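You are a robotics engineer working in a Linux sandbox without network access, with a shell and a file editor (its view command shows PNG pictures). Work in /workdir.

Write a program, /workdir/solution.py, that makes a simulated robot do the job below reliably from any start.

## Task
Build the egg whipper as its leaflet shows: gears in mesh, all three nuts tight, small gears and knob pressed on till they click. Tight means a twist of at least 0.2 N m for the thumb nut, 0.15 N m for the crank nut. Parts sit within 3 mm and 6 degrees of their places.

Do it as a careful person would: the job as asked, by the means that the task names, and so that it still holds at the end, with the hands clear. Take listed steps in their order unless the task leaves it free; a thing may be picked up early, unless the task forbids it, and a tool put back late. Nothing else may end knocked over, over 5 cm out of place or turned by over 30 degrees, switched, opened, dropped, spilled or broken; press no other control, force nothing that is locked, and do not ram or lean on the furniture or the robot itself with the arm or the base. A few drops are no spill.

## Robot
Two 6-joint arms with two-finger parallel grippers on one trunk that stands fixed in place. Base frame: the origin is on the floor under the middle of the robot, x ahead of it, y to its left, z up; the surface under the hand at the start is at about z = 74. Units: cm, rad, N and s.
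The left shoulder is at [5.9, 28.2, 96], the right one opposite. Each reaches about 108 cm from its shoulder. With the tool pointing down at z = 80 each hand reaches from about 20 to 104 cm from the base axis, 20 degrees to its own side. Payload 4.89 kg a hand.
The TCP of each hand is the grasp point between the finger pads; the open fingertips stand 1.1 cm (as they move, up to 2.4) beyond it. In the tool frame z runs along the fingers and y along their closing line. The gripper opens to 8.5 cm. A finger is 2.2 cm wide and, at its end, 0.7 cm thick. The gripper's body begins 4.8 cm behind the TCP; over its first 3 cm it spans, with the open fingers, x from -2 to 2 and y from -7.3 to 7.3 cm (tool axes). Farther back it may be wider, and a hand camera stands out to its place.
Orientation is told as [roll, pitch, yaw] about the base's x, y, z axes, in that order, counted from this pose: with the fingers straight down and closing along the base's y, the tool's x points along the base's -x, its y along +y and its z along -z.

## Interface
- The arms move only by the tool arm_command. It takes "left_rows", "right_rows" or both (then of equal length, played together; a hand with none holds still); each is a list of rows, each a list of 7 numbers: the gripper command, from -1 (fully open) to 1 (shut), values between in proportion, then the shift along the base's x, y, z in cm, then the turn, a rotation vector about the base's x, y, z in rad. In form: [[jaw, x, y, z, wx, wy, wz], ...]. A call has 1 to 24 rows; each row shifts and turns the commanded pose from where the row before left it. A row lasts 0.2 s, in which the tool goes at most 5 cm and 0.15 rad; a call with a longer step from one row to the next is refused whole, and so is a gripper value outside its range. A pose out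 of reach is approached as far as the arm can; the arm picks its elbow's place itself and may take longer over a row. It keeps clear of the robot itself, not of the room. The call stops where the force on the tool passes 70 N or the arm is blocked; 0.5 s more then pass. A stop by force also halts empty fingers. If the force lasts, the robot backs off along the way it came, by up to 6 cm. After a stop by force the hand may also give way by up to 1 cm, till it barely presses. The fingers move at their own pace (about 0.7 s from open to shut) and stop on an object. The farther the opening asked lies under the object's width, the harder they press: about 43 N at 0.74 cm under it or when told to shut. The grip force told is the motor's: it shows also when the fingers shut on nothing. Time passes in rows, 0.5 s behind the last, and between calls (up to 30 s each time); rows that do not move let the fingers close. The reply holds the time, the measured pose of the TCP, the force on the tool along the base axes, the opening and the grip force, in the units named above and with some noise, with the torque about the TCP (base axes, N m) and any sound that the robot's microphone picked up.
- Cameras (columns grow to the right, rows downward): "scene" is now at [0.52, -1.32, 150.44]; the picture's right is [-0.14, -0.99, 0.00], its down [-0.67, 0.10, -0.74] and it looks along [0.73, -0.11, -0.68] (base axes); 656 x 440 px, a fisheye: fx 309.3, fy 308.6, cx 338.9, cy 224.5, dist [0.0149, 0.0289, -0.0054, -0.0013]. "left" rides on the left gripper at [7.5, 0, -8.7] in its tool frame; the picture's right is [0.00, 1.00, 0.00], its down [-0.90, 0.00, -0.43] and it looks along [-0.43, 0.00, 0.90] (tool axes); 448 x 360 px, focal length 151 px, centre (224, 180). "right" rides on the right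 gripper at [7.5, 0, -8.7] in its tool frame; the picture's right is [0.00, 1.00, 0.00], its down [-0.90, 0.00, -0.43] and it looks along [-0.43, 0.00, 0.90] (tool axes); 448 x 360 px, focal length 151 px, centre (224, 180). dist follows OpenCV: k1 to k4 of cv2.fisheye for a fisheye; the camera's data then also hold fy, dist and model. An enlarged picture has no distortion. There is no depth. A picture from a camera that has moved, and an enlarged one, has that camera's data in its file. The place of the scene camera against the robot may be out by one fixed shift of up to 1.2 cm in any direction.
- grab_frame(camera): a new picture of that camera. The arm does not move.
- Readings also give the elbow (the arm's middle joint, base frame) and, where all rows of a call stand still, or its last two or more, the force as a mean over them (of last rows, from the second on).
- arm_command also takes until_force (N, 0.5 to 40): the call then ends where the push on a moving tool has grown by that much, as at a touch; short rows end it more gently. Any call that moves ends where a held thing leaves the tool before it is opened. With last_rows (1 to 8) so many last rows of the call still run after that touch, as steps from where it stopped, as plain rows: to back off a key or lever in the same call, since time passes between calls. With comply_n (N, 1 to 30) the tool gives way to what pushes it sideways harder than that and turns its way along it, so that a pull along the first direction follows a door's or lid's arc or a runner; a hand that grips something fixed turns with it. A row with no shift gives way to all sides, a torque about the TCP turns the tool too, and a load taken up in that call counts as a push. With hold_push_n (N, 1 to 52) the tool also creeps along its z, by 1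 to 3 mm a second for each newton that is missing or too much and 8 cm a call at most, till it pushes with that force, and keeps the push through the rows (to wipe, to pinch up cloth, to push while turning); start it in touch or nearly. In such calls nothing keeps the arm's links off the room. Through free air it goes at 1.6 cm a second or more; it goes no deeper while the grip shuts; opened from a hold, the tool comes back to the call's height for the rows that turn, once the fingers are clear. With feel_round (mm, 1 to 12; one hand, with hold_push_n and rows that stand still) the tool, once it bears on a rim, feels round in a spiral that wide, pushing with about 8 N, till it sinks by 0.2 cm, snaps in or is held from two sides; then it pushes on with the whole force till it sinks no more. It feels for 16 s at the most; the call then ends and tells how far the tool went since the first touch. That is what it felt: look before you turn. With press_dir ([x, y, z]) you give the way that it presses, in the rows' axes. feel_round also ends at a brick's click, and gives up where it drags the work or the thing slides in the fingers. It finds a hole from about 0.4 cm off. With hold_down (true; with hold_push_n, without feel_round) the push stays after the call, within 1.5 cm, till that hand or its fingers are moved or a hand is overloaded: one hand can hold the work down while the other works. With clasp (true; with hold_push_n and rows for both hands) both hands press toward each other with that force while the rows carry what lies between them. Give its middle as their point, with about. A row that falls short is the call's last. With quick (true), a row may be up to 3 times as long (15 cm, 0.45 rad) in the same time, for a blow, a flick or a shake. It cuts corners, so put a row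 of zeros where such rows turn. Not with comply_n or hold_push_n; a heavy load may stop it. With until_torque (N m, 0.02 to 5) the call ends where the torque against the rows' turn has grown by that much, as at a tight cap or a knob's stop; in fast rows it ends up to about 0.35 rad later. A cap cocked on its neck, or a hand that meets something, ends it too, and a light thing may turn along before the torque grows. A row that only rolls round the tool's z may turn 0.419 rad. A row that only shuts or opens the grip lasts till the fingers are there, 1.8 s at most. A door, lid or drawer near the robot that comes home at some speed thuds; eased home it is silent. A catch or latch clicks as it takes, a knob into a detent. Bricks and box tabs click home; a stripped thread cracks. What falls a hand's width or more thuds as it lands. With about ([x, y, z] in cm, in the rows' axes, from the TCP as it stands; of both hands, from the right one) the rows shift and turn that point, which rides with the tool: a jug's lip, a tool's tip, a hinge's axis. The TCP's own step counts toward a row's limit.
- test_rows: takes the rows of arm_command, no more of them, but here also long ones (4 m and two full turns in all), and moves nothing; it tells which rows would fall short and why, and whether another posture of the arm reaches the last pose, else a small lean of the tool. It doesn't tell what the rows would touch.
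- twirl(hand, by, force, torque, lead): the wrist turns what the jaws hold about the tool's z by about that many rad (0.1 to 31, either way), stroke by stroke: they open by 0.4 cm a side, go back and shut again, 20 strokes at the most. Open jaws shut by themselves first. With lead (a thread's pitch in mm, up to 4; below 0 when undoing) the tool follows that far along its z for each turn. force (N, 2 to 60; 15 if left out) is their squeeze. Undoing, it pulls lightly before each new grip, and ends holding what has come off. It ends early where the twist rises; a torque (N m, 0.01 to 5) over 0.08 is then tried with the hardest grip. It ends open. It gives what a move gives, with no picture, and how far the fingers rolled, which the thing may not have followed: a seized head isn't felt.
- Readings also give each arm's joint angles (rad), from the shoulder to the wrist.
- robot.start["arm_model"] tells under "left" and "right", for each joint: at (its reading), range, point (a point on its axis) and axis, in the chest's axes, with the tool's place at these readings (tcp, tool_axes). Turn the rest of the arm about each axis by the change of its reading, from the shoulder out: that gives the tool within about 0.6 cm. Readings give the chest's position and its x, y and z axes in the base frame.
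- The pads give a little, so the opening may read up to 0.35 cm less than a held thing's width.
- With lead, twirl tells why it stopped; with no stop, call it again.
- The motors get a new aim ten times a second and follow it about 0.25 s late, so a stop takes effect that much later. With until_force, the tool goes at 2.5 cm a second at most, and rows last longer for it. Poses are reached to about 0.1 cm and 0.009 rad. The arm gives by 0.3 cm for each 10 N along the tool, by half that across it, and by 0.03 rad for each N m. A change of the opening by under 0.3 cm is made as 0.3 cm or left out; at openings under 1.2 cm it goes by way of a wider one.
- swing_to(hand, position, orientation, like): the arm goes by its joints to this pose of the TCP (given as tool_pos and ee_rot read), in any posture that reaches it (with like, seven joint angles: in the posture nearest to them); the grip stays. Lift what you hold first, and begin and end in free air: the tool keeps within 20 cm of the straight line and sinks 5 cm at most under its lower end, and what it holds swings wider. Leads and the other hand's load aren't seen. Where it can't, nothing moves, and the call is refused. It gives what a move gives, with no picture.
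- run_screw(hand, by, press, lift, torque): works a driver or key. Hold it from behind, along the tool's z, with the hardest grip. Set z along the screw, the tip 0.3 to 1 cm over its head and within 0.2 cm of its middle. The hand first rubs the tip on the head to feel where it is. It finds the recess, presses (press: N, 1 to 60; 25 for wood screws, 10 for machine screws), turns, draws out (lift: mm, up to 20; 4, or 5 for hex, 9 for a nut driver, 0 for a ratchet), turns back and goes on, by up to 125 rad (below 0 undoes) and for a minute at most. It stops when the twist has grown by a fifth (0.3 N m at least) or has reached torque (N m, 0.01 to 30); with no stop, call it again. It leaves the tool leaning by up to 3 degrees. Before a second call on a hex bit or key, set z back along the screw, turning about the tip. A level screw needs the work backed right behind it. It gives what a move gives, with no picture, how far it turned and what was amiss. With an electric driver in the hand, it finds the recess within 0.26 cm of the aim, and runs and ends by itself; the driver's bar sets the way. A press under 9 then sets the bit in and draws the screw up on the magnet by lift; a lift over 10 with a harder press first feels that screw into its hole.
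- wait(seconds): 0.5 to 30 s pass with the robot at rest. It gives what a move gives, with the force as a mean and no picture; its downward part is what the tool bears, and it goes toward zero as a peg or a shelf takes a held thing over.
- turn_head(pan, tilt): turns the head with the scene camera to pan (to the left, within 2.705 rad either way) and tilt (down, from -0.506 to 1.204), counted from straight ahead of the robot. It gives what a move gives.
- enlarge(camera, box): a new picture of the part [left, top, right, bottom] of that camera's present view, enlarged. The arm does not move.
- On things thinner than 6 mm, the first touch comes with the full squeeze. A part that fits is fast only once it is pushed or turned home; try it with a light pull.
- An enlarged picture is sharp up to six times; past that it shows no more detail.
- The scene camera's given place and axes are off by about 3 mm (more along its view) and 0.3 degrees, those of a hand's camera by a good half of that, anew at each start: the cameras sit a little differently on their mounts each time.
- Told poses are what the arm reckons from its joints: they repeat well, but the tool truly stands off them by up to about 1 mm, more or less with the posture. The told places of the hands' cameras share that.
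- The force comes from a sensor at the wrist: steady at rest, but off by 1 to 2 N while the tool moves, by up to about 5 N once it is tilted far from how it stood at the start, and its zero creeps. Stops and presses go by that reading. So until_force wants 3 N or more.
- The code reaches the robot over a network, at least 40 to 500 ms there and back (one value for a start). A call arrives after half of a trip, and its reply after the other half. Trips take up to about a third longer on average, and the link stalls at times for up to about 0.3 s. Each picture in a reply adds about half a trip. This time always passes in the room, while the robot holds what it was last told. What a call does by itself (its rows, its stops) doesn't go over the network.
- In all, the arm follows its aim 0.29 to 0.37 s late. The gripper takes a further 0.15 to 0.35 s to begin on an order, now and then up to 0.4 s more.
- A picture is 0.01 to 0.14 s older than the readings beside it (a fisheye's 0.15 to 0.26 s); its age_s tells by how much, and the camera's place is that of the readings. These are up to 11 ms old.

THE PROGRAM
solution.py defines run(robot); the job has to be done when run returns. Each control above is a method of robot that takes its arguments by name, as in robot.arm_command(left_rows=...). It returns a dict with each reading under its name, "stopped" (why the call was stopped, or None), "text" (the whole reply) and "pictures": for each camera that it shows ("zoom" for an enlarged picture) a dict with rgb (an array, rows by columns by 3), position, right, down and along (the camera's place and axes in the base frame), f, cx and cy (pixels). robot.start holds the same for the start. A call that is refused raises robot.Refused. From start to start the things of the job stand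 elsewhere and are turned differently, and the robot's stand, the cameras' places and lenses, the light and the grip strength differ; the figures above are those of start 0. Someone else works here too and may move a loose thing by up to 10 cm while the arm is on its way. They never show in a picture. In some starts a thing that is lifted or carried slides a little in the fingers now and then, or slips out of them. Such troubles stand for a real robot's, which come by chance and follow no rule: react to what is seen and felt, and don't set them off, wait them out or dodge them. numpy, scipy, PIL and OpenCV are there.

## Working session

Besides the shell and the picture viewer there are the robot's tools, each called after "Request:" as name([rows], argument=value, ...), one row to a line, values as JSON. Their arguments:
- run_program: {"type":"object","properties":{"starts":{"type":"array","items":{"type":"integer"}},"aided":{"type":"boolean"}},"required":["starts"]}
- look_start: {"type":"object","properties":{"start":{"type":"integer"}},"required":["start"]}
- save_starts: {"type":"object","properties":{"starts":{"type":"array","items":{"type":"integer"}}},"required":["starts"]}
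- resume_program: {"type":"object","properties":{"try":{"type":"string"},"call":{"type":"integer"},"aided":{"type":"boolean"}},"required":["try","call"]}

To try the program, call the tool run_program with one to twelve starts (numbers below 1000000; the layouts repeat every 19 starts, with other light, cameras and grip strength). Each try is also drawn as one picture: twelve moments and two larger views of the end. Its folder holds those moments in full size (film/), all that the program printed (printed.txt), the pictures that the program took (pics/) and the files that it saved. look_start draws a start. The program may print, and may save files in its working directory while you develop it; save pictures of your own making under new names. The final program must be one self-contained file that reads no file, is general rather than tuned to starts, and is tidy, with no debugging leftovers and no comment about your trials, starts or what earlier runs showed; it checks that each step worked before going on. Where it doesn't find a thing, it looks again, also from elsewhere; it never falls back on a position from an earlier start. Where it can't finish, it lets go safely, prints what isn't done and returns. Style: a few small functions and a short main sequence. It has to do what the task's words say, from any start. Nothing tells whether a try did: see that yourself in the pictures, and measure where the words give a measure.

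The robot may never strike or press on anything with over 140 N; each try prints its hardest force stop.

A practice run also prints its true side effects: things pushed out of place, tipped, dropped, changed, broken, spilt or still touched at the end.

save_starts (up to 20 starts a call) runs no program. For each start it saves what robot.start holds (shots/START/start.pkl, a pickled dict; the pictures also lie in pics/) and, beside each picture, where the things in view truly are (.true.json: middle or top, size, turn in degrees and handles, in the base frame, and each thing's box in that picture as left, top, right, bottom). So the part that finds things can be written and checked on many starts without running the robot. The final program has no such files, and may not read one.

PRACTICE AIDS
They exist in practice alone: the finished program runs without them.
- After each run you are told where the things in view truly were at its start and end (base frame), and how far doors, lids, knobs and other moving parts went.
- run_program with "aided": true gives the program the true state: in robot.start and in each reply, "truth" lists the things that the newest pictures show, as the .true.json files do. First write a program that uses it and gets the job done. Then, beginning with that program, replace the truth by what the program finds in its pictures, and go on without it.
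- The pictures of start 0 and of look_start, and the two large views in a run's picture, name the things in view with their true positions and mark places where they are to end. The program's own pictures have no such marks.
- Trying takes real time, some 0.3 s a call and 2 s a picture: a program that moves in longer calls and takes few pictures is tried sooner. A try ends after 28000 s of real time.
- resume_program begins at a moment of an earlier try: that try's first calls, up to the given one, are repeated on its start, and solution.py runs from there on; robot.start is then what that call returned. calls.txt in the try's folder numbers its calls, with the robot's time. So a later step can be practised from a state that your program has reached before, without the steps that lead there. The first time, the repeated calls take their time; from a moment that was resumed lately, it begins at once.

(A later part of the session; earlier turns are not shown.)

Request:
run_program(starts=[0])

```text
start 0: the program crashed; ended at 45 s after 18 calls; force stops 0; side effects: none; picture: runs/008_start0/film.png
truly, at the start (base frame, cm): whipper base middle [50.4, -4.7, 81.2], turned 104.0 degrees; whipper bowl middle [57.3, -26.9, 77.8], turned -71.0 degrees; gear deck middle [47.9, 19.6, 76.2], turned -4.0 degrees; bridge plate middle [70.0, 17.7, 75.8], turned -100.0 degrees; beater middle [85.7, -41.4, 78.2], turned 165.0 degrees; beater middle [63.9, -39.7, 78.2], turned 174.0 degrees; large gear middle [71.4, -10.2, 78.5], turned 31.0 degrees; spacer sleeve middle [60.8, 35.2, 75.3], turned -49.0 degrees; spacer sleeve middle [45.0, 30.0, 75.3], turned -47.0 degrees; crank arm middle [71.3, 0.9, 75.2], turned -61.0 degrees; funnel middle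 [95.5, -29.4, 77.3], turned -68.0 degrees; yolk strainer middle [82.7, -34.4, 74.9], turned 80.0 degrees; small gear middle [38.3, -26.9, 74.8], turned -76.0 degrees; small gear middle [42.5, -35.1, 74.8], turned 21.0 degrees; thumb nut middle [79.0, 27.4, 74.8], turned -52.0 degrees; thumb nut middle [42.3, 40.8, 74.8], turned 52.0 degrees
truly, at the end (base frame, cm): whipper base middle [50.4, -4.7, 81.2], turned 104.0 degrees; whipper bowl middle [57.3, -26.9, 77.8], turned -71.0 degrees; gear deck middle [47.9, 19.6, 76.2], turned -4.0 degrees; bridge plate middle [70.0, 17.7, 75.8], turned -100.0 degrees; beater middle [85.7, -41.4, 78.2], turned 165.0 degrees; beater middle [63.9, -39.7, 78.2], turned 174.0 degrees; large gear middle [71.4, -10.2, 78.5], turned 31.0 degrees; spacer sleeve middle [60.8, 35.2, 75.3], turned -49.0 degrees; spacer sleeve middle [45.0, 30.0, 75.3], turned -47.0 degrees; crank arm middle [71.3, 0.9, 75.2], turned -61.0 degrees; funnel middle [95.5, -29.4, 77.3], turned -68.0 degrees; yolk strainer middle [82.7, -34.4, 74.9], turned 80.0 degrees; small gear middle [38.3, -26.9, 74.8], turned -76.0 degrees; small gear middle [42.5, -35.1, 74.8], turned 21.0 degrees; thumb nut middle [79.0, 27.4, 74.8], turned -52.0 degrees; thumb nut middle [42.3, 40.8, 74.8], turned 52.0 degrees
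Traceback (most recent call last):
  File "solution.py", line 1035, in run
    calibrate(bench,arm); log('mount',moved(arm.mount,CAMERA[None])-CAMERA,turn_of(arm.mount),bench.base.pose[:3,3],yaw_of(bench.base.pose))
    ~~~~~~~~~^^^^^^^^^^^
  File "solution.py", line 839, in calibrate
    bench.travel(arm, tool @ spin(yaw - arm.roll(tool)))
    ~~~~~~~~~~~~^^^^^^^^^^^^^^^^^^^^^^^^^^^^^^^^^^^^^^^^
  File "solution.py", line 782, in travel
    self.park(other)
    ~~~~~~~~~^^^^^^^
  File "solution.py", line 787, in park
    arm.follow(self.route(arm, arm.rest))
    ~~~~~~~~~~^^^^^^^^^^^^^^^^^^^^^^^^^^^
  File "solution.py", line 693, in follow
    reply = self.read(self.robot.arm_command(**{self.side + "_rows": rows.tolist()}, **options))
                      ~~~~~~~~~~~~~~~~~~~~~~^^^^^^^^^^^^^^^^^^^^^^^^^^^^^^^^^^^^^^^^^^^^^^^^^^^
  File "solution.py", line 980, in call
    out = f(**k); s.n += 1; s.t = out.get('time')
Refused: row 4 steps farther than a row can; nothing moved
```

```bash
cd /workdir && ls src tools && wc -l src/* tools/*
```

```text
## measured geometry (cm). W frame: x along posts, label/tab at -y
base: slab 10.5x7.2 (half) r3 top z1.2; ring ro6.02 ri~5.55 z~1.85; posts x=+-8.2 shoulder r.8 z9.2, post r.4 top z14.4 r.3 (thread from 13.2); label half 3x.6 y-7.8 z.66
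deck: half 9.7x6.6 r3, thick~.5; post holes r.455; beater holes (+-2.1,-2) r1.54; funnel hole (3.5,3) r.85; pin (-3.55,3.41) h1.6 r.5 top r.32; tab half 3x.27 y-6.13 h2.0
bridge: half 9.7x2.87 r1.2 centre y1.865 thick .8 (on rails z1.4); post holes r.5; shaft hole r.925; funnel hole r.85
sleeve r.9 (top .85) hole .455 h2.7; nut r1.4(top1.35) hole .42 h1.5; cnut 12-gon r1.25 h1.6 top r.8 (cyl to 1.1)
sgear body r1.62 z1.0, hub r.87 z1.6, hole .42, 12 teeth tip 2.38; lgear body r3.03 z1.6, hub r1.1 z2.2, 20 teeth tip 3.78 (teeth at 0 deg = square face normal), shaft r.8 to z7 (top r.68), square half .45 to 7.9, thread r.3 to 9.07 (top r.22)
crank: square hole half .49 at origin, bar x -1..6.45 half w .98 thick 1, pin x5.55 r.4 top z2.45 r.27. leaflet crank direction ~195deg in W
knob: r1.15 z0..1.6, r1.3 at 2.4, 1.15 at 3.1, top 3.35; hole at z=0 end. beater: collar r1.78 z6.5-7.3, boss r1.48, pin r.39 top 8.5, whisk r1.25 (in rack +0.8)
funnel rim r2.71/2.45 z5.5-6.6, stem r.7 to z4.2 (in rack +2.8); strainer rim r2.71/2.45 h1.8; bowl rim r6.25-6.32 z7.55
leaflet 42x30 board, top edge z~100.5, 14.5 behind foot; wall ~20 behind leaflet foot; rack top 20.3x5 z81.3 holes -5.85(r1.68),0(r1.68),+6.3(r1.02), feet 8.2x1.6 at +-9.15; eggs r2.2 top~81
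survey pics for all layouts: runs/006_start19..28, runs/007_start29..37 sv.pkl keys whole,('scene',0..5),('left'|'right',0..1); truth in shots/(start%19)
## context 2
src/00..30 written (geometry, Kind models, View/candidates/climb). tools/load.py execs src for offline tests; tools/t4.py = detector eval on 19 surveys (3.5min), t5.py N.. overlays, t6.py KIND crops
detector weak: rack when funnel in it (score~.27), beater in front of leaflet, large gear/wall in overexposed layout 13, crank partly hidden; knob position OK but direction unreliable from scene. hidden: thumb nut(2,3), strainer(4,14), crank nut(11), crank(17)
src:
00_head.py
10_geometry.py
20_parts.py
30_vision.py
40_arm.py
50_bench.py
60_hands.py

tools:
build.sh
calL.npy
calR.npy
dev.py
load.py
m1.py
meas.py
meas2.py
meas3.py
meas4.py
meas_core.py
mont.py
rect.py
s1.py
s2.py
s3.py
survey_lib.py
t1.py
t2.py
t3.py
t4.py
t5.py
t6.py
t7.py
t8.py
   21 src/00_head.py
  117 src/10_geometry.py
  173 src/20_parts.py
  270 src/30_vision.py
  129 src/40_arm.py
  133 src/50_bench.py
  114 src/60_hands.py
    6 tools/build.sh
    1 tools/calL.npy
    1 tools/calR.npy
   43 tools/dev.py
   19 tools/load.py
   28 tools/m1.py
   31 tools/meas.py
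   22 tools/meas2.py
   42 tools/meas3.py
   41 tools/meas4.py
   75 tools/meas_core.py
   15 tools/mont.py
   20 tools/rect.py
   21 tools/s1.py
   63 tools/s2.py
   14 tools/s3.py
   26 tools/survey_lib.py
   21 tools/t1.py
   26 tools/t2.py
    5 tools/t3.py
   24 tools/t4.py
   10 tools/t5.py
   13 tools/t6.py
   22 tools/t7.py
   31 tools/t8.py
 1577 total
```

```bash
cd /workdir && cat src/00_head.py src/10_geometry.py src/20_parts.py
```

```text
"""Build the egg whipper as its leaflet shows.

The parts are found in the head camera's picture. A hand camera then measures each part, first
where it lies and again in the fingers, and measures the place where it is to go. Every seat,
click and twist is checked before the next step. Lengths are in cm, poses are 4 x 4 matrices.
"""
import itertools
from dataclasses import dataclass, field

import cv2
import numpy as np
from numpy import array, pi
from numpy.linalg import inv, norm
from scipy.spatial.transform import Rotation

TABLE = 74.0
UP = array([0.0, 0.0, 1.0])


class Trouble(Exception):
    """A step did not work."""
# ---------------------------------------------------------------- geometry

def unit(v):
    return v / (norm(v, axis=-1, keepdims=True) + 1e-9)


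def wrap(angle, period=2 * pi):
    return (angle + period / 2) % period - period / 2


def pose(place=(0, 0, 0), turn=(0, 0, 0)):
    """One pose or many, from places and rotation vectors."""
    place, turn = np.broadcast_arrays(array(place, float), array(turn, float))
    out = np.zeros(place.shape[:-1] + (4, 4))
    out[..., :3, :3] = Rotation.from_rotvec(turn.reshape(-1, 3).copy()).as_matrix().reshape(place.shape + (3,))
    out[..., :3, 3], out[..., 3, 3] = place, 1
    return out


def spin(yaw):
    return pose(turn=np.multiply.outer(yaw, UP))


def shift(x=0, y=0, z=0):
    return pose((x, y, z))


def turned(frame, vectors):
    return vectors @ np.swapaxes(frame[..., :3, :3], -1, -2)


def moved(frame, points):
    return turned(frame, points) + frame[..., None, :3, 3]


def turn_of(frame):
    return Rotation.from_matrix(frame[..., :3, :3]).as_rotvec()


def yaw_of(frame):
    return np.arctan2(frame[..., 1, 0] - frame[..., 0, 1], frame[..., 0, 0] + frame[..., 1, 1])


def nudged(frame, change):
    """The pose shifted by change[:3] and turned about its own origin by change[3:]."""
    out = pose(turn=change[..., 3:]) @ frame
    out[..., :3, 3] = frame[:3, 3] + change[..., :3]
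    return out


def grid(*axes):
    return np.stack(np.meshgrid(*axes, indexing="ij"), -1).reshape(-1, len(axes))


def block(half_x, half_y, bottom, top, x=0.0, y=0.0, corner=0.0):
    """An upright box with rounded corners."""
    return [x, y, half_x, half_y, corner, bottom, top]


def drum(radius, bottom, top, x=0.0, y=0.0):
    return block(radius, radius, bottom, top, x, y, radius)


def distance(points, blocks):
    """Signed distance from points to the nearest of the blocks."""
    x, y, half_x, half_y, corner, bottom, top = array(blocks, "f4").T
    points = points.astype("f4")
    dx = abs(points[..., :1] - x) - half_x + corner
    dy = abs(points[..., 1:2] - y) - half_y + corner
    flat = np.hypot(dx.clip(0), dy.clip(0)) + np.maximum(dx, dy).clip(max=0) - corner
    tall = np.maximum(bottom - points[..., 2:], points[..., 2:] - top)
    return (np.hypot(flat.clip(0), tall.clip(0)) + np.maximum(flat, tall).clip(max=0)).min(-1)


# An edge is a row: point (3), direction (3), the side from which it shows (3), and, for the
# outline of a round flank, how far it stands off the point as seen from the camera (1).

def ring(radius, z, x=0.0, y=0.0, side=0, count=36, lid=0):
    angle = np.arange(count) * 2 * pi / count
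    out = np.c_[np.cos(angle), np.sin(angle), 0 * angle]
    return np.c_[radius * out + [x, y, z], np.cross(UP, out), side * out + lid * UP, 0 * angle]


def line(start, end, count, side=0):
    start, end = array(start, float), array(end, float)
    along, share = unit(end - start), (np.arange(count)[:, None] + 0.5) / count
    return np.c_[start + share * (end - start), np.tile([*along, *(side * np.cross(along, UP)), 0], (count, 1))]


def flank(radius, bottom, top_radius, top, x=0.0, y=0.0, count=5):
    axis = line((x, y, bottom), (x, y, top), count)[:, :9]
    radii = np.linspace(radius, top_radius, 2 * count + 1)[1::2]
    return np.r_[np.c_[axis, radii], np.c_[axis, -radii]]


def frame_edges(half_x, half_y, z, x=0.0, y=0.0, corner=0.0, side=0, counts=(12, 8)):
    """The outline of a rounded rectangle."""
    rows = []
    for quarter in range(4):
        a, b = (half_y, half_x) if quarter % 2 else (half_x, half_y)
        piece = [line((corner - a, -b, z), (a - corner, -b, z), counts[quarter % 2], side)]
        if corner:
            piece.append(ring(corner, z, a - corner, b - corner, side, 16)[1:4])
        rows.append(placed(shift(x, y) @ spin(quarter * pi / 2), np.vstack(piece)))
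    return np.vstack(rows)


def teeth(count, root, tip, z):
    tooth = np.r_[line((root, -0.2, z), (tip - 0.3, -0.19, z), 2), line((root, 0.2, z), (tip - 0.3, 0.19, z), 2),
                  line((tip, -0.1, z), (tip, 0.1, z), 1)]
    return np.vstack(placed(spin(np.arange(count) * 2 * pi / count), tooth))


def placed(frame, edges):
    stand_off = np.broadcast_to(edges[:, 9:], frame.shape[:-2] + (len(edges), 1))
    return np.concatenate([moved(frame, edges[:, :3]), turned(frame, edges[:, 3:6]),
                           turned(frame, edges[:, 6:9]), stand_off], -1)
# ---------------------------------------------------------------- the parts

@dataclass
class Grip:
    """How the fingers take a thing, in its own frame."""
    point: tuple                 # the middle between the pads
    width: float
    below: float                 # how far the fingertips reach below that point
    yaws: tuple = tuple(np.arange(24) * pi / 12)
    pitches: tuple = (0, -0.2, 0.2, -0.35, 0.35, -0.5, 0.5)
    lean: float = 0.0            # the slope of the faces that the pads lie on


@dataclass(eq=False)
class Kind:
    """What a sort of thing looks like, in its own frame: z up, the origin in its underside."""
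    name: str
    blocks: list                 # its solid body
    edges: list
    spots: dict                  # colour name: points that show this colour
    period: float = 0.0          # the turn about z that brings it back to itself; 0 if round
    rests: list = field(default_factory=lambda: [shift()])
    lean: float = 0.0            # how far it may lean where it lies
    step: float = 0.0            # how finely the table is searched for it; by its size if 0

    def __post_init__(self):
        self.edges = np.vstack(self.edges)
        self.spots = {colour: np.vstack(rows)[:, :3] for colour, rows in self.spots.items()}
        self.height = max(b[6] for b in self.blocks)
        self.radius = max(np.hypot(abs(b[0]) + b[2] - b[4], abs(b[1]) + b[3] - b[4]) + b[4] for b in self.blocks)
        self.step = self.step or np.clip(self.radius / 10, 0.3, 2.0)
        self.middle = next(iter(self.spots.values())).mean(0)
        self.span = norm(self.edges[:, :3] - self.middle, axis=1).max()


POSTS = [(-8.2, 0.0), (8.2, 0.0)]
BEATER_HOLES = [(-2.1, -2.0), (2.1, -2.0)]
SHAFT, FUNNEL_HOLE, CRANK_PIN = (-3.55, 3.41), (3.5, 3.0), (5.55, 0.0)

BASE = Kind(
    "base",
    [block(10.5, 7.2, 0, 1.2, corner=3), *(drum(0.8, 1.2, 9.2, *at) for at in POSTS),
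     *(drum(0.4, 9.2, 14.4, *at) for at in POSTS)],
    [frame_edges(10.5, 7.2, 1.2, corner=3), ring(6.02, 1.85), ring(5.55, 1.85),
     frame_edges(3, 0.6, 0.66, y=-7.8, counts=(8, 2))[:10],
     *(rows for at in POSTS for rows in (ring(0.3, 14.4, *at, count=16), ring(0.8, 9.2, *at, count=16),
                                         flank(0.4, 9.6, 0.4, 13.0, *at), flank(0.8, 3, 0.8, 9, *at)))],
    {"red": [frame_edges(9.7, 6.5, 1.2, corner=3, counts=(3, 1))[::2], ring(3, 1.2, count=4)],
     "orange": [line((-3, -8.1, 0.66), (3, -8.1, 0.66), 4)]}, 2 * pi)
BOWL = Kind(
    "bowl", [drum(5.5, 0, 0.2), *(drum(0.7, 0, 7.5, *at) for at in ring(5.7, 0, count=20)[:, :2])],
    [ring(6.3, 7.6, count=60), ring(5.43, 0.35, count=30)],
    {"glass": [ring(3.5, 0.3, count=8), ring(6.18, 7.55, count=12)]})
DECK = Kind(
    "deck",
    [block(9.7, 6.6, 0, 0.5, corner=3), block(3, 0.27, 0.5, 2.5, y=-6.13), drum(0.45, 0.5, 2.1, *SHAFT)],
    [frame_edges(9.7, 6.6, 0.5, corner=3), ring(0.85, 0.5, *FUNNEL_HOLE, count=20),
     frame_edges(3, 0.27, 2.5, y=-6.13, counts=(6, 1)), *(ring(0.455, 0.5, *at, count=16) for at in POSTS),
     *(ring(1.54, 0.5, *at, count=24) for at in BEATER_HOLES)],
    {"white": [frame_edges(8.9, 5.2, 0.5, corner=2, counts=(3, 2))[::2], ring(0.8, 0.5, y=2, count=2)],
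     "orange": [line((-3, -6.13, 2.3), (3, -6.13, 2.3), 3)]}, 2 * pi,
    [shift(z=0.7)], lean=0.1)
BRIDGE = Kind(
    "bridge", [block(9.7, 2.87, 0, 0.8, y=1.865, corner=1.2)],
    [frame_edges(9.7, 2.87, 0.8, y=1.865, corner=1.2, counts=(16, 5)), ring(0.925, 0.8, *SHAFT, count=24),
     ring(0.85, 0.8, *FUNNEL_HOLE, count=24), *(ring(0.5, 0.8, *at, count=20) for at in POSTS)],
    {"slate": [frame_edges(9.0, 2.2, 0.8, y=1.865, counts=(5, 1))]}, 2 * pi, [shift(z=1.0)], lean=0.05)
BEATER = Kind(
    "beater", [drum(1.2, 0, 5.9), drum(1.48, 5.9, 6.5), drum(1.78, 6.5, 7.3), drum(0.39, 7.3, 8.5)],
    [ring(1.78, 7.3, count=48), ring(1.78, 6.5, side=1), ring(0.29, 8.55, count=12), flank(0.39, 7.4, 0.39, 8.3, count=3)],
    {"ivory": [ring(1.2, 7.3, count=8)]}, rests=[shift(), shift(z=0.8)])
SMALL_GEAR = Kind(
    "small gear", [drum(2.3, 0, 0.5), drum(1.62, 0, 1.0), drum(0.87, 1.0, 1.6)],
    [ring(0.87, 1.6), ring(0.42, 1.6, count=24), teeth(12, 1.75, 2.38, 0.6)],
    {"blue": [ring(1.3, 1.0, count=8)]}, pi / 6)
LARGE_GEAR = Kind(
    "large gear", [drum(3.7, 0, 0.8), drum(3.03, 0, 1.6), drum(1.1, 1.6, 2.2), drum(0.8, 2.2, 7.0),
                   drum(0.5, 7.0, 7.9), drum(0.3, 7.9, 9.07)],
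    [ring(3.02, 1.7, count=40), ring(0.7, 7.04, count=20), flank(0.8, 2.5, 0.8, 6.8, count=8),
     ring(0.2, 9.08, count=16), teeth(20, 3.15, 3.78, 1.0)],
    {"orange": [ring(2.2, 1.6, count=10)]}, pi / 10)
SLEEVE = Kind(
    "sleeve", [drum(0.88, 0, 2.7)],
    [ring(0.88, 2.7), ring(0.45, 2.7, count=24), flank(0.9, 0.2, 0.9, 2.5), ring(0.88, 0, side=1, count=20)],
    {"grey": [ring(0.66, 2.7, count=4), line((0, 0, 0.2), (0, 0, 1.6), 3)]})
THUMB_NUT = Kind(
    "thumb nut", [drum(1.37, 0.45, 1.5), drum(0.9, 0, 0.45)],
    [ring(1.36, 1.5), ring(0.42, 1.5, count=24), ring(1.37, 0.48, side=1, count=24)],
    {"brass": [ring(0.9, 1.5, count=6)], "dark": [ring(0.1, 1.4, count=2)]})
CRANK = Kind(
    "crank", [block(3.72, 0.98, 0, 1.0, x=2.72), drum(0.4, 1.0, 2.45, *CRANK_PIN)],
    [frame_edges(3.72, 0.98, 1.0, x=2.72, counts=(12, 5)), frame_edges(0.49, 0.49, 1.0, counts=(5, 5)),
     ring(0.27, 2.45, *CRANK_PIN, count=16), flank(0.4, 1.1, 0.4, 2.3, *CRANK_PIN, count=3)],
    {"silver": [line((0.8, 0, 1), (5, 0, 1), 5)]}, 2 * pi)
CRANK_NUT = Kind(
    "crank nut", [drum(1.21, 0.44, 1.16), drum(0.8, 0, 1.56)],
    [ring(1.21, 1.16, side=-1), ring(1.22, 0.44, side=1), flank(1.22, 0.5, 1.22, 1.1, count=2), ring(0.8, 1.56, count=16)],
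    {"black": [ring(0.7, 1.2, count=6)]})
KNOB = Kind(
    "knob", [drum(1.15, 0, 3.3)],
    [flank(1.15, 0.1, 1.15, 1.5), flank(1.17, 1.7, 1.3, 2.4, count=3), flank(1.3, 2.4, 1.15, 3.1, count=3),
     ring(1.15, 0.03, side=1, lid=-1, count=24), ring(1.16, 1.6, side=1, count=16),
     ring(1.12, 3.15, side=1, lid=1, count=24), ring(0.42, 0, lid=-1, count=12)],
    {"brown": [line((0, 0, 0.2), (0, 0, 3.2), 5)], "bare": [placed(pose((1, 0, 1.7), (0, pi / 2, 0)), ring(3.3, 0, count=8))]},
    rests=[pose((-1.7, 0, 1.15), (0, pi / 2 - 0.06, 0))],
    step=0.4)
FUNNEL = Kind(
    "funnel", [drum(0.7, 0, 4.4), drum(1.6, 4.9, 5.5), drum(2.68, 5.6, 6.68)],
    [ring(2.7, 6.68, count=48), ring(2.43, 6.68, count=48), ring(2.66, 5.6, side=1), flank(0.7, 0.1, 0.7, 3.0)],
    {"green": [ring(1.7, 6.3, count=8)]}, rests=[shift(), shift(z=2.8)])
STRAINER = Kind(
    "strainer", [drum(2.69, 0.9, 1.83), drum(2.2, 0, 0.9)],
    [ring(2.71, 1.83, count=48), ring(2.43, 1.83, count=48), ring(2.68, 0.89, side=1)],
    {"yellow": [ring(2.57, 1.8, count=8), ring(0.6, 1.0, count=3)]})

LEAFLET = Kind(
    "leaflet", [block(7.9 - 0.6 * step, 21, 0, 2.2 * step + 1.3, x=7.7 + 0.6 * step) for step in range(12)],
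    [line((0, -21, 0.2), (0, 21, 0.2), 16), line((14.5, -21, 26.5), (14.5, 21, 26.5), 16),
     *(line((0, y, 0.2), (14.5, y, 26.5), 12) for y in (-21, 21))],
    {"paper": [*(line((1, y, 2), (14, y, 25.6), 4) for y in (-19.5, 0, 19.5)), line((0.5, -20, 1), (0.5, 20, 1), 6)],
     "wood": [line((-1.2, -20, 0), (-1.2, 20, 0), 8)]}, 2 * pi)
RACK = Kind(
    "rack", [block(10.15, 2.5, 6.3, 7.3), *(block(0.6, 2.2, 0, 6.3, x) for x in (-9.15, 9.15)),
             *(block(0.8, 4.1, 0, 0.9, x) for x in (-9.15, 9.15))],
    [frame_edges(10.15, 2.5, 7.3, counts=(10, 4)), ring(1.68, 7.3, -5.85, count=12), ring(1.68, 7.3, count=12),
     ring(1.02, 7.3, 6.3, count=10), *(frame_edges(0.8, 4.1, 0.6, x, counts=(1, 3)) for x in (-9.15, 9.15))],
    {"wood": [frame_edges(9.5, 2.1, 7.3, counts=(3, 1))],
     "brown": [line((x, -2, 0.5), (x, -2, 4), 3) for x in (-9.15, 9.15)]
     + [line((x, 2, 0.5), (x, 2, 4), 3) for x in (-9.15, 9.15)]}, 2 * pi, step=0.7)
EGGS = list(itertools.product((-5.9, 0, 5.9), (-2.93, 2.93)))
EGG_TRAY = Kind(
    "egg tray", [block(9.6, 6.4, 0, 2.6), block(8.2, 5.2, 2.6, 7.0, corner=2.2)],
    [rows for at in EGGS for rows in (flank(1.8, 3.4, 2.2, 4.4, *at, count=2), flank(2.2, 4.4, 1.8, 5.8, *at, count=2),
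                                      ring(2.0, 5.3, *at, side=-1, count=10))],
    {"paper": [ring(1.2, 5.0, *at, count=3) for at in EGGS]}, pi)

WOOD = (0.22, -0.29)
# Lowest and highest brightness, red over green and blue over green: logarithms, taken against the table.
COLOURS = {
    "red": [(-0.7, 0.2, 0.1), (0.1, 0.8, 0.3)], "orange": [(-0.6, 0.12, -0.55), (0.15, 0.5, 0.03)],
    "yellow": [(-0.9, -0.2, -1.1), (0.4, 0.15, -0.25)], "green": [(-1.2, -0.75, -0.35), (-0.3, -0.42, -0.05)],
    "blue": [(-0.9, -0.7, 0.48), (0.0, -0.33, 0.8)], "brown": [(-0.9, 0.04, -0.3), (-0.15, 0.22, -0.04)],
    "white": [(0.2, -0.25, 0.18), (0.7, -0.14, 0.3)], "silver": [(-0.2, -0.25, 0.2), (0.7, -0.13, 0.34)],
    "grey": [(-0.7, -0.25, 0.19), (0.2, -0.12, 0.32)], "slate": [(-0.85, -0.24, 0.2), (-0.3, -0.13, 0.33)],
    "black": [(-1.7, -0.24, 0.2), (-0.5, -0.13, 0.33)], "glass": [(-0.1, -0.22, 0.1), (0.5, -0.08, 0.28)],
    "ivory": [(-0.3, -0.25, 0.16), (0.7, -0.12, 0.3)],
    "bare": [(-0.15, -0.04, -0.05), (0.2, 0.04, 0.06)],
    "brass": [(-0.9, -0.22, -1.1), (0.6, 0.15, 0.15)], "dark": [(-3.0, -0.4, -1.2), (-0.6, 0.5, 0.4)],
    "paper": [(-0.6, -0.22, 0.15), (0.5, -0.08, 0.3)], "wood": [(-0.8, -0.05, -0.1), (0.3, 0.1, 0.08)]}

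FURNITURE = [LEAFLET, RACK, EGG_TRAY]
PARTS = [BASE, BOWL, DECK, BRIDGE, LARGE_GEAR, BEATER, BEATER, SMALL_GEAR, SMALL_GEAR, FUNNEL, STRAINER, CRANK,
         THUMB_NUT, THUMB_NUT, SLEEVE, SLEEVE, CRANK_NUT, KNOB]

ACROSS = (0, pi)
GRIPS = {
    BOWL: Grip((0, 6.0, 6.6), 0.3, 1.0, pitches=(0,), lean=-0.09),
    DECK: Grip((0, -6.13, 1.7), 0.54, 0.9, ACROSS, (0,)),
    BEATER: Grip((0, 0, 7.0), 3.56, 0.38),
    SMALL_GEAR: Grip((0, 0, 1.4), 1.74, 0.3, pitches=(0, -0.2, 0.2, -0.3, 0.3)),
    LARGE_GEAR: Grip((0, 0, 5.8), 1.6, 1.2),
    SLEEVE: Grip((0, 0, 2.3), 1.8, 0.7),
    BRIDGE: Grip((1.0, 1.865, 0.5), 5.74, 0.45, ACROSS, (0,)),
    THUMB_NUT: Grip((0, 0, 1.0), 2.76, 0.7),
    CRANK: Grip((2.4, 0, 0.7), 1.96, 0.5, ACROSS),
    CRANK_NUT: Grip((0, 0, 0.85), 2.44, 0.6),
    KNOB: Grip((0, 0, 2.3), 2.6, 1.0, pitches=(0, -0.55, 0.55, -0.8, 0.8, -1.0, 1.0)),
    FUNNEL: Grip((0, 0, 6.3), 5.4, 0.7),
    STRAINER: Grip((0, 0, 1.5), 5.4, 0.52)}

SEARCH_ORDER = [BASE, DECK, BRIDGE, LARGE_GEAR, SMALL_GEAR, SMALL_GEAR, FUNNEL, BOWL, EGG_TRAY, BEATER, BEATER, LEAFLET,
                STRAINER, CRANK, THUMB_NUT, THUMB_NUT, SLEEVE, SLEEVE, CRANK_NUT, RACK, KNOB]
LEAST_SCORE = {LARGE_GEAR: 0.2, BEATER: 0.6, CRANK: 0.5, THUMB_NUT: 0.6, SLEEVE: 0.5, CRANK_NUT: 0.55, RACK: 0.2}
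```

```bash
cd /workdir && cat src/30_vision.py
```

```text
# ---------------------------------------------------------------- vision

class View:
    """A pinhole picture with its camera; for a hand's camera also the tool's pose and the camera's true seat."""

    def __init__(self, picture, tool=shift(), mount=shift(), gripper=()):
        self.rgb = cv2.GaussianBlur(picture["rgb"].astype("f4"), (0, 0), 0.8)
        self.tool, self.gripper = tool, [(gripper, tool)] if gripper else []
        correction = tool @ mount @ inv(tool)
        self.eye = moved(correction, array([picture["position"]]))[0].astype("f4")
        self.axes = unit(turned(correction, array([picture["right"], picture["down"], picture["along"]]))).astype("f4")
        self.focal, self.centre = float(picture["f"]), array([picture["cx"], picture["cy"]], "f4") - 0.5
        self.open = np.ones(self.rgb.shape[:2], "f4")
        self.cache = {}

    def project(self, points):
        seen = (points - self.eye) @ self.axes.T
        return self.centre + self.focal * seen[..., :2] / seen[..., 2:].clip(0.5)

    def shows(self, pixels):
        return (pixels > 3).all(-1) & (pixels < array(self.rgb.shape[1::-1]) - 4).all(-1)

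    def scale(self, point):
        """Pixels to the centimetre at this point."""
        return self.focal / max((point - self.eye) @ self.axes[2], 1.0)

    def outline(self, edges):
        """Where edges lie in the picture, their normals there, and whether they face the camera."""
        back = self.eye - edges[..., :3]
        points = edges[..., :3] + edges[..., 9:] * unit(np.cross(edges[..., 3:6], back))
        pixels = self.project(points)
        along = unit(self.project(points + 0.02 * edges[..., 3:6]) - pixels)
        return pixels, along[..., ::-1] * array([-1, 1], "f4"), ((edges[..., 6:9] * back).sum(-1) >= 0) & self.shows(pixels)

    def likeness(self, colour):
        """How like this colour each pixel is, from 0 to 1."""
        if "tint" not in self.cache:
            self.cache["tint"] = against_table(self)
        if colour not in self.cache:
            low, high = array(COLOURS[colour], "f4")
            off = (self.cache["tint"] - self.cache["tint"].clip(low, high)) / array([0.15, 0.06, 0.06], "f4")
            self.cache[colour] = np.exp(-0.5 * (off * off).sum(2)) * self.open
        return self.cache[colour]

    def cover(self, blocks, frame):
        """Rule out the part of the picture where a known body shows."""
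        for x, y, half_x, half_y, corner, bottom, top in blocks:
            rims = [frame_edges(half_x + 0.4, half_y + 0.4, z, x, y, corner + 0.4)[:, :3] for z in (bottom, top)]
            hull = cv2.convexHull(self.project(moved(frame, np.vstack(rims))).clip(-9999, 9999).astype("i4"))
            cv2.fillConvexPoly(self.open, hull, 0)
        self.cache = {key: value for key, value in self.cache.items() if key not in COLOURS}

    def grain(self, blur):
        """How strong an edge is at each pixel, and its direction as a doubled angle."""
        blur = 2.0 ** round(np.log2(max(blur, 1)))
        if "grain" not in self.cache:
            dx, dy = cv2.Sobel(self.rgb, -1, 1, 0), cv2.Sobel(self.rgb, -1, 0, 1)
            xx, yy, xy = (dx * dx).sum(2), (dy * dy).sum(2), (dx * dy).sum(2)
            faint = (0.3 * self.rgb.mean(2) + 12) ** 2
            self.cache["grain"] = np.dstack([xx - yy, 2 * xy]) / (xx + yy + faint)[..., None]
        if blur not in self.cache:
            self.cache[blur] = cv2.GaussianBlur(self.cache["grain"], (0, 0), blur) * float(np.hypot(1, blur / 2))
        return self.cache[blur]


def sample(image, pixels):
    flat = pixels.reshape(-1, 2).astype("f4")
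    padded = np.r_[flat, np.zeros((-len(flat) % 1024, 2), "f4")].reshape(-1, 1024, 2)
    values = cv2.remap(image, padded, None, cv2.INTER_LINEAR)
    return values.reshape(-1, *image.shape[2:])[:len(flat)].reshape(pixels.shape[:-1] + image.shape[2:])


def mosaic(pictures, focal=1200.0):
    """One evenly exposed picture from overlapping enlargements of the same view."""
    corners = array([(array([[0, 0], p["rgb"].shape[1::-1]]) - [p["cx"], p["cy"]]) * focal / p["f"] for p in pictures])
    low = corners.min((0, 1))
    size = (corners.max((0, 1)) - low).astype(int)
    canvas = np.zeros((size[1], size[0], 3), "f4")
    for picture, corner in zip(pictures, corners):
        zoom = focal / picture["f"]
        left, top = corner[0] - low + (zoom - 1) / 2
        solid = np.dstack([picture["rgb"] + 1.0, np.ones(picture["rgb"].shape[:2])]).astype("f4")
        layer = cv2.warpAffine(solid, array([[zoom, 0, left], [0, zoom, top]]), tuple(size))
        new, old = layer[..., 3] > 0.999, canvas[..., 0] > 0
        gain = np.median(canvas[new & old] / layer[new & old, :3], 0) if (new & old).any() else 1
        canvas[new & ~old] = gain * layer[new & ~old, :3]
    return dict(pictures[0], rgb=canvas, f=focal, cx=-low[0], cy=-low[1])


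def tint(rgb):
    light = np.log(rgb + 8)
    return np.stack([light.mean(-1), light[..., 0] - light[..., 1], light[..., 2] - light[..., 1]], -1)


def against_table(view):
    """Each pixel's tint less that of the bare table around it."""
    tints = tint(view.rgb)
    small = cv2.resize(tints, None, fx=1 / 8, fy=1 / 8, interpolation=cv2.INTER_AREA)
    table = np.median(small[norm(small[..., 1:] - WOOD, axis=2) < 0.13], 0)
    bare = ((abs(small - table) < (0.7, 0.1, 0.12)).all(2) * 1.0)[..., None]
    blur = 0.4 * view.focal / (view.eye[2] - TABLE)
    near = cv2.GaussianBlur(np.dstack([bare * small, bare]), (0, 0), blur)
    ground = (near[..., :3] + 0.01 * table) / (near[..., 3:] + 0.01)
    return tints - cv2.resize(ground.astype("f4"), tints.shape[1::-1])


def colour_score(view, kind, frame, places):
    """How well the picture's colours bear out the pose when it is shifted by each of the places."""
    def shown(colour, points):
        return sample(view.likeness(colour), view.project((points + places[..., None, :]).astype("f4")))

    (colour, spots), *others = kind.spots.items()
    around = moved(frame, kind.middle[None]) + ring(kind.span + 2.0, 0, count=8)[:, :3]
    score = shown(colour, moved(frame, spots)).mean(-1)
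    if colour not in ("wood", "brass"):
        score = score * (1.3 - shown(colour, around).mean(-1)).clip(max=1)
    for colour, spots in others:
        score = score * (0.5 + 0.5 * shown(colour, moved(frame, spots)).mean(-1))
    return score


def edge_score(view, edges, poses, step):
    """How well the picture's edges bear out each of the poses, if these lie about a step apart."""
    pixels, normal, shown = view.outline(placed(poses.astype("f4"), edges.astype("f4")))
    grain = sample(view.grain(0.5 * step * view.scale(poses[0, :3, 3])), pixels)
    agree = grain[..., 0] * (normal[..., 0] ** 2 - normal[..., 1] ** 2) + grain[..., 1] * 2 * normal.prod(-1)
    return (agree * shown * sample(view.open, pixels)).sum(-1) / np.maximum(shown.sum(-1), 0.5 * len(edges))


def thinned(rows, count):
    return rows[np.unique(np.linspace(0, len(rows) - 1, count).astype(int))]


def climb(rate, frame, spread, size, draws=120, finest=0.06):
    """The best-rated pose near the given one; spread says how far it may be off in each of six ways."""
    dice = np.random.default_rng(0)
    while True:
        step = max(spread[:3].max(), 0.6 * size * spread[3:].max()) / 2
        changes = np.r_[np.zeros((1, 6)), dice.uniform(-1, 1, (draws, 6)) * spread]
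        poses = nudged(frame, changes)
        rates = rate(poses, step)
        frame, spread = poses[rates.argmax()], 0.6 * spread
        if step < finest:
            return rates.max(), frame


def table_extent(view):
    """The lowest and highest x and y of the wooden top that the arms can work on."""
    xs, ys = np.arange(27, 130, 0.5), np.arange(-58, 70, 0.5)
    wood = sample(view.likeness("wood"), view.project(grid(xs, ys, [TABLE]))).reshape(len(xs), -1) > 0.5
    far = xs[np.argmax((wood[:, ys < 44].mean(1) < 0.2) & (xs > 98) | (xs == xs[-1]))]
    return array([[xs[0], ys[0]], [far, ys[wood[xs < far].mean(0) > 0.65].max()]])


def distinct(rated, count, apart):
    """The best of the rated poses, leaving out those that nearly repeat a better one."""
    rates, poses = array([rate for rate, _ in rated]), array([frame for _, frame in rated])
    kept = []
    while len(kept) < count and (rates > 0).any():
        best = rates.argmax()
        kept.append(rated[best])
        rates[(norm(poses[:, :3, 3] - poses[best, :3, 3], axis=1) < apart)
              & (norm(poses[:, :3, :3] - poses[best, :3, :3], axis=(1, 2)) < 1.0)] = 0
    return kept


def candidates(view, kind, area, count=6):
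    """Where on the table things of this kind seem to lie: (score, pose), the likeliest first."""
    step, size = kind.step, kind.span
    places = grid(*(np.arange(low, high, step) for low, high in area.T), [TABLE])
    places = places[view.shows(view.project(places + kind.middle * UP))]
    seeds = []
    for rest in kind.rests:
        period = kind.period if rest[2, 2] > 0.5 else 2 * pi
        yaws = np.arange(0, period, 1.5 * step / size) if period else [0.0]
        for frame in spin(yaws) @ rest:
            colours = colour_score(view, kind, frame, places)
            best = np.argsort(-colours)[:max(2500, 40000 // len(yaws))]
            best = best[colours[best] > 0.3]
            if len(best):
                poses = pose(places[best]) @ frame
                rates = colours[best] * (0.15 + edge_score(view, thinned(kind.edges, 48), poses, step))
                seeds += [(rates[i], poses[i]) for i in np.argsort(-rates)[:400]]
    edges = thinned(kind.edges, 100)

    def rate(poses, step):
        return colour_score(view, kind, poses, np.zeros(3)) * (0.15 + edge_score(view, edges, poses, step))

    spread = array([step, step, 8 * kind.lean, kind.lean, kind.lean, step / size])
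    seeds = [climb(rate, frame, spread, size, 24, step / 4) for _, frame in distinct(seeds, 6 * count, 2.5 * step)]
    seeds = [climb(rate, frame, spread / 2, size) for _, frame in distinct(seeds, count, 2.5 * step)]
    return distinct(seeds, count, 2.5 * step)


def in_sight(eyes, points, bodies):
    """Whether the points can be seen from the eyes past the bodies, which are (blocks, pose) pairs."""
    back = eyes[..., None, :] - points
    share = np.r_[np.arange(0.25, 6, 0.25), np.arange(6, 16, 0.5)][:, None] / norm(back, axis=-1)[..., None, None]
    rays = points[..., None, :] + back[..., None, :] * share.clip(max=0.8)
    free = np.ones(back.shape[:-1], bool)
    for blocks, frame in bodies:
        local = moved(inv(frame), rays.reshape(frame.shape[:-2] + (-1, 3))).reshape(rays.shape)
        free &= distance(local, blocks).min(-1) > -0.04
    return free


def nearest_edges(view, pixels, normal, window):
    """For each pixel, how far along its normal the likeliest edge lies, and that edge's strength."""
    offsets = np.arange(-2 * window - 1.5, 2 * window + 1.6, 0.5)
    across = pixels[:, None] + offsets[:, None] * normal[:, None]
    profile = sum(sample(view.rgb, across + k * normal[:, None, ::-1] * [1, -1]) for k in (-1.2, 0, 1.2)) / 3
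    slope, offsets = norm(profile[:, 2:] - profile[:, :-2], axis=2), offsets[2:-2]
    before, peak, after = slope[:, :-2], slope[:, 1:-1], slope[:, 2:]
    merit = ((peak >= before) & (peak > after) & (peak > 2.5)) * np.sqrt(peak) * np.exp(-0.5 * (offsets / window) ** 2)
    best = np.arange(len(pixels)), merit.argmax(1)
    between = 0.25 * (before - after)[best] / np.minimum(before - 2 * peak + after, -1e-6)[best]
    return offsets[best[1]] + between.clip(-0.5, 0.5), peak[best] * (merit[best] > 0)


def fit(views, edges, where, spread, window=0.12):
    """Fit the numbers x so that edges[i] at the pose where(x, views[i]) lie on the edges in that view.

    Returns x and the share of the edges that the pictures bear out.
    """
    x, spread = np.zeros(len(spread)), np.maximum(spread, 1e-5)
    for shrink in (1, 0.7, 0.5, 0.35, 0.25, 0.2, 0.2):
        slopes, gaps, weights, widths = [], [], [], []
        for view, rows in zip(views, edges):
            frames = array([where(x + change, view) for change in np.r_[[0 * x], 1e-3 * np.eye(len(x))]])
            pixels, normal, shown = view.outline(placed(frames, rows))
            pixels, normal = pixels[:, shown[0]], normal[0, shown[0]]
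            if len(normal):
                width = max(1.5, shrink * window * view.scale(moved(frames[0], rows[shown[0], :3]).mean(0)))
                gap, strength = nearest_edges(view, pixels[0], normal, width)
                slopes += list(((pixels[1:] - pixels[0]) * normal).sum(-1).T / 1e-3)
                gaps, weights, widths = [*gaps, *gap], [*weights, *(strength / 12).clip(max=1)], widths + [width] * len(gap)
        if len(gaps) < 12:
            return x, 0.0
        slopes, gaps, weights, widths, step = array(slopes), array(gaps), array(weights), array(widths), 0 * x
        for _ in range(6):
            trust = 0.3 * weights / (1 + ((gaps - slopes @ step) / (0.5 * widths)) ** 2) ** 2 / (widths / 1.5) ** 2
            step = np.linalg.solve(slopes.T @ (slopes * trust[:, None]) + np.diag(spread ** -2),
                                   slopes.T @ (trust * gaps) - x / spread ** 2)
        x = x + step
    return x, np.mean((abs(gaps - slopes @ step) < widths) & (weights > 0))


def visible(view, edges, frame, bodies):
    """Those of a thing's edges that neither the bodies nor the gripper hide in this view."""
    rows = placed(frame, edges)
    points = rows[:, :3] + 1.1 * rows[:, 9:] * unit(np.cross(rows[:, 3:6], view.eye - rows[:, :3]))
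    return edges[in_sight(view.eye, points, bodies + view.gripper)]


def refine(views, kind, frame, spread, bodies, edges=None):
    """A thing's exact pose, from one that is off by about the spread, and how well the views bear it out."""
    edges, spread = kind.edges if edges is None else edges, array(spread, float)
    if not kind.period:
        spread[5] *= frame[2, 2] < 0.9

    def seen():
        return [visible(view, edges, frame, bodies + [(kind.blocks, frame)]) for view in views]

    rows = seen()
    if spread[:3].max() > 0.12 and all(len(some) for some in rows):
        _, frame = climb(lambda poses, step: sum(edge_score(view, thinned(some, 150), poses, step)
                                                 for view, some in zip(views, rows)), frame, spread, kind.span, 200, 0.03)
        rows = seen()
    change, support = fit(views, rows, lambda x, view: nudged(frame, x), spread)
    return nudged(frame, change), support
```

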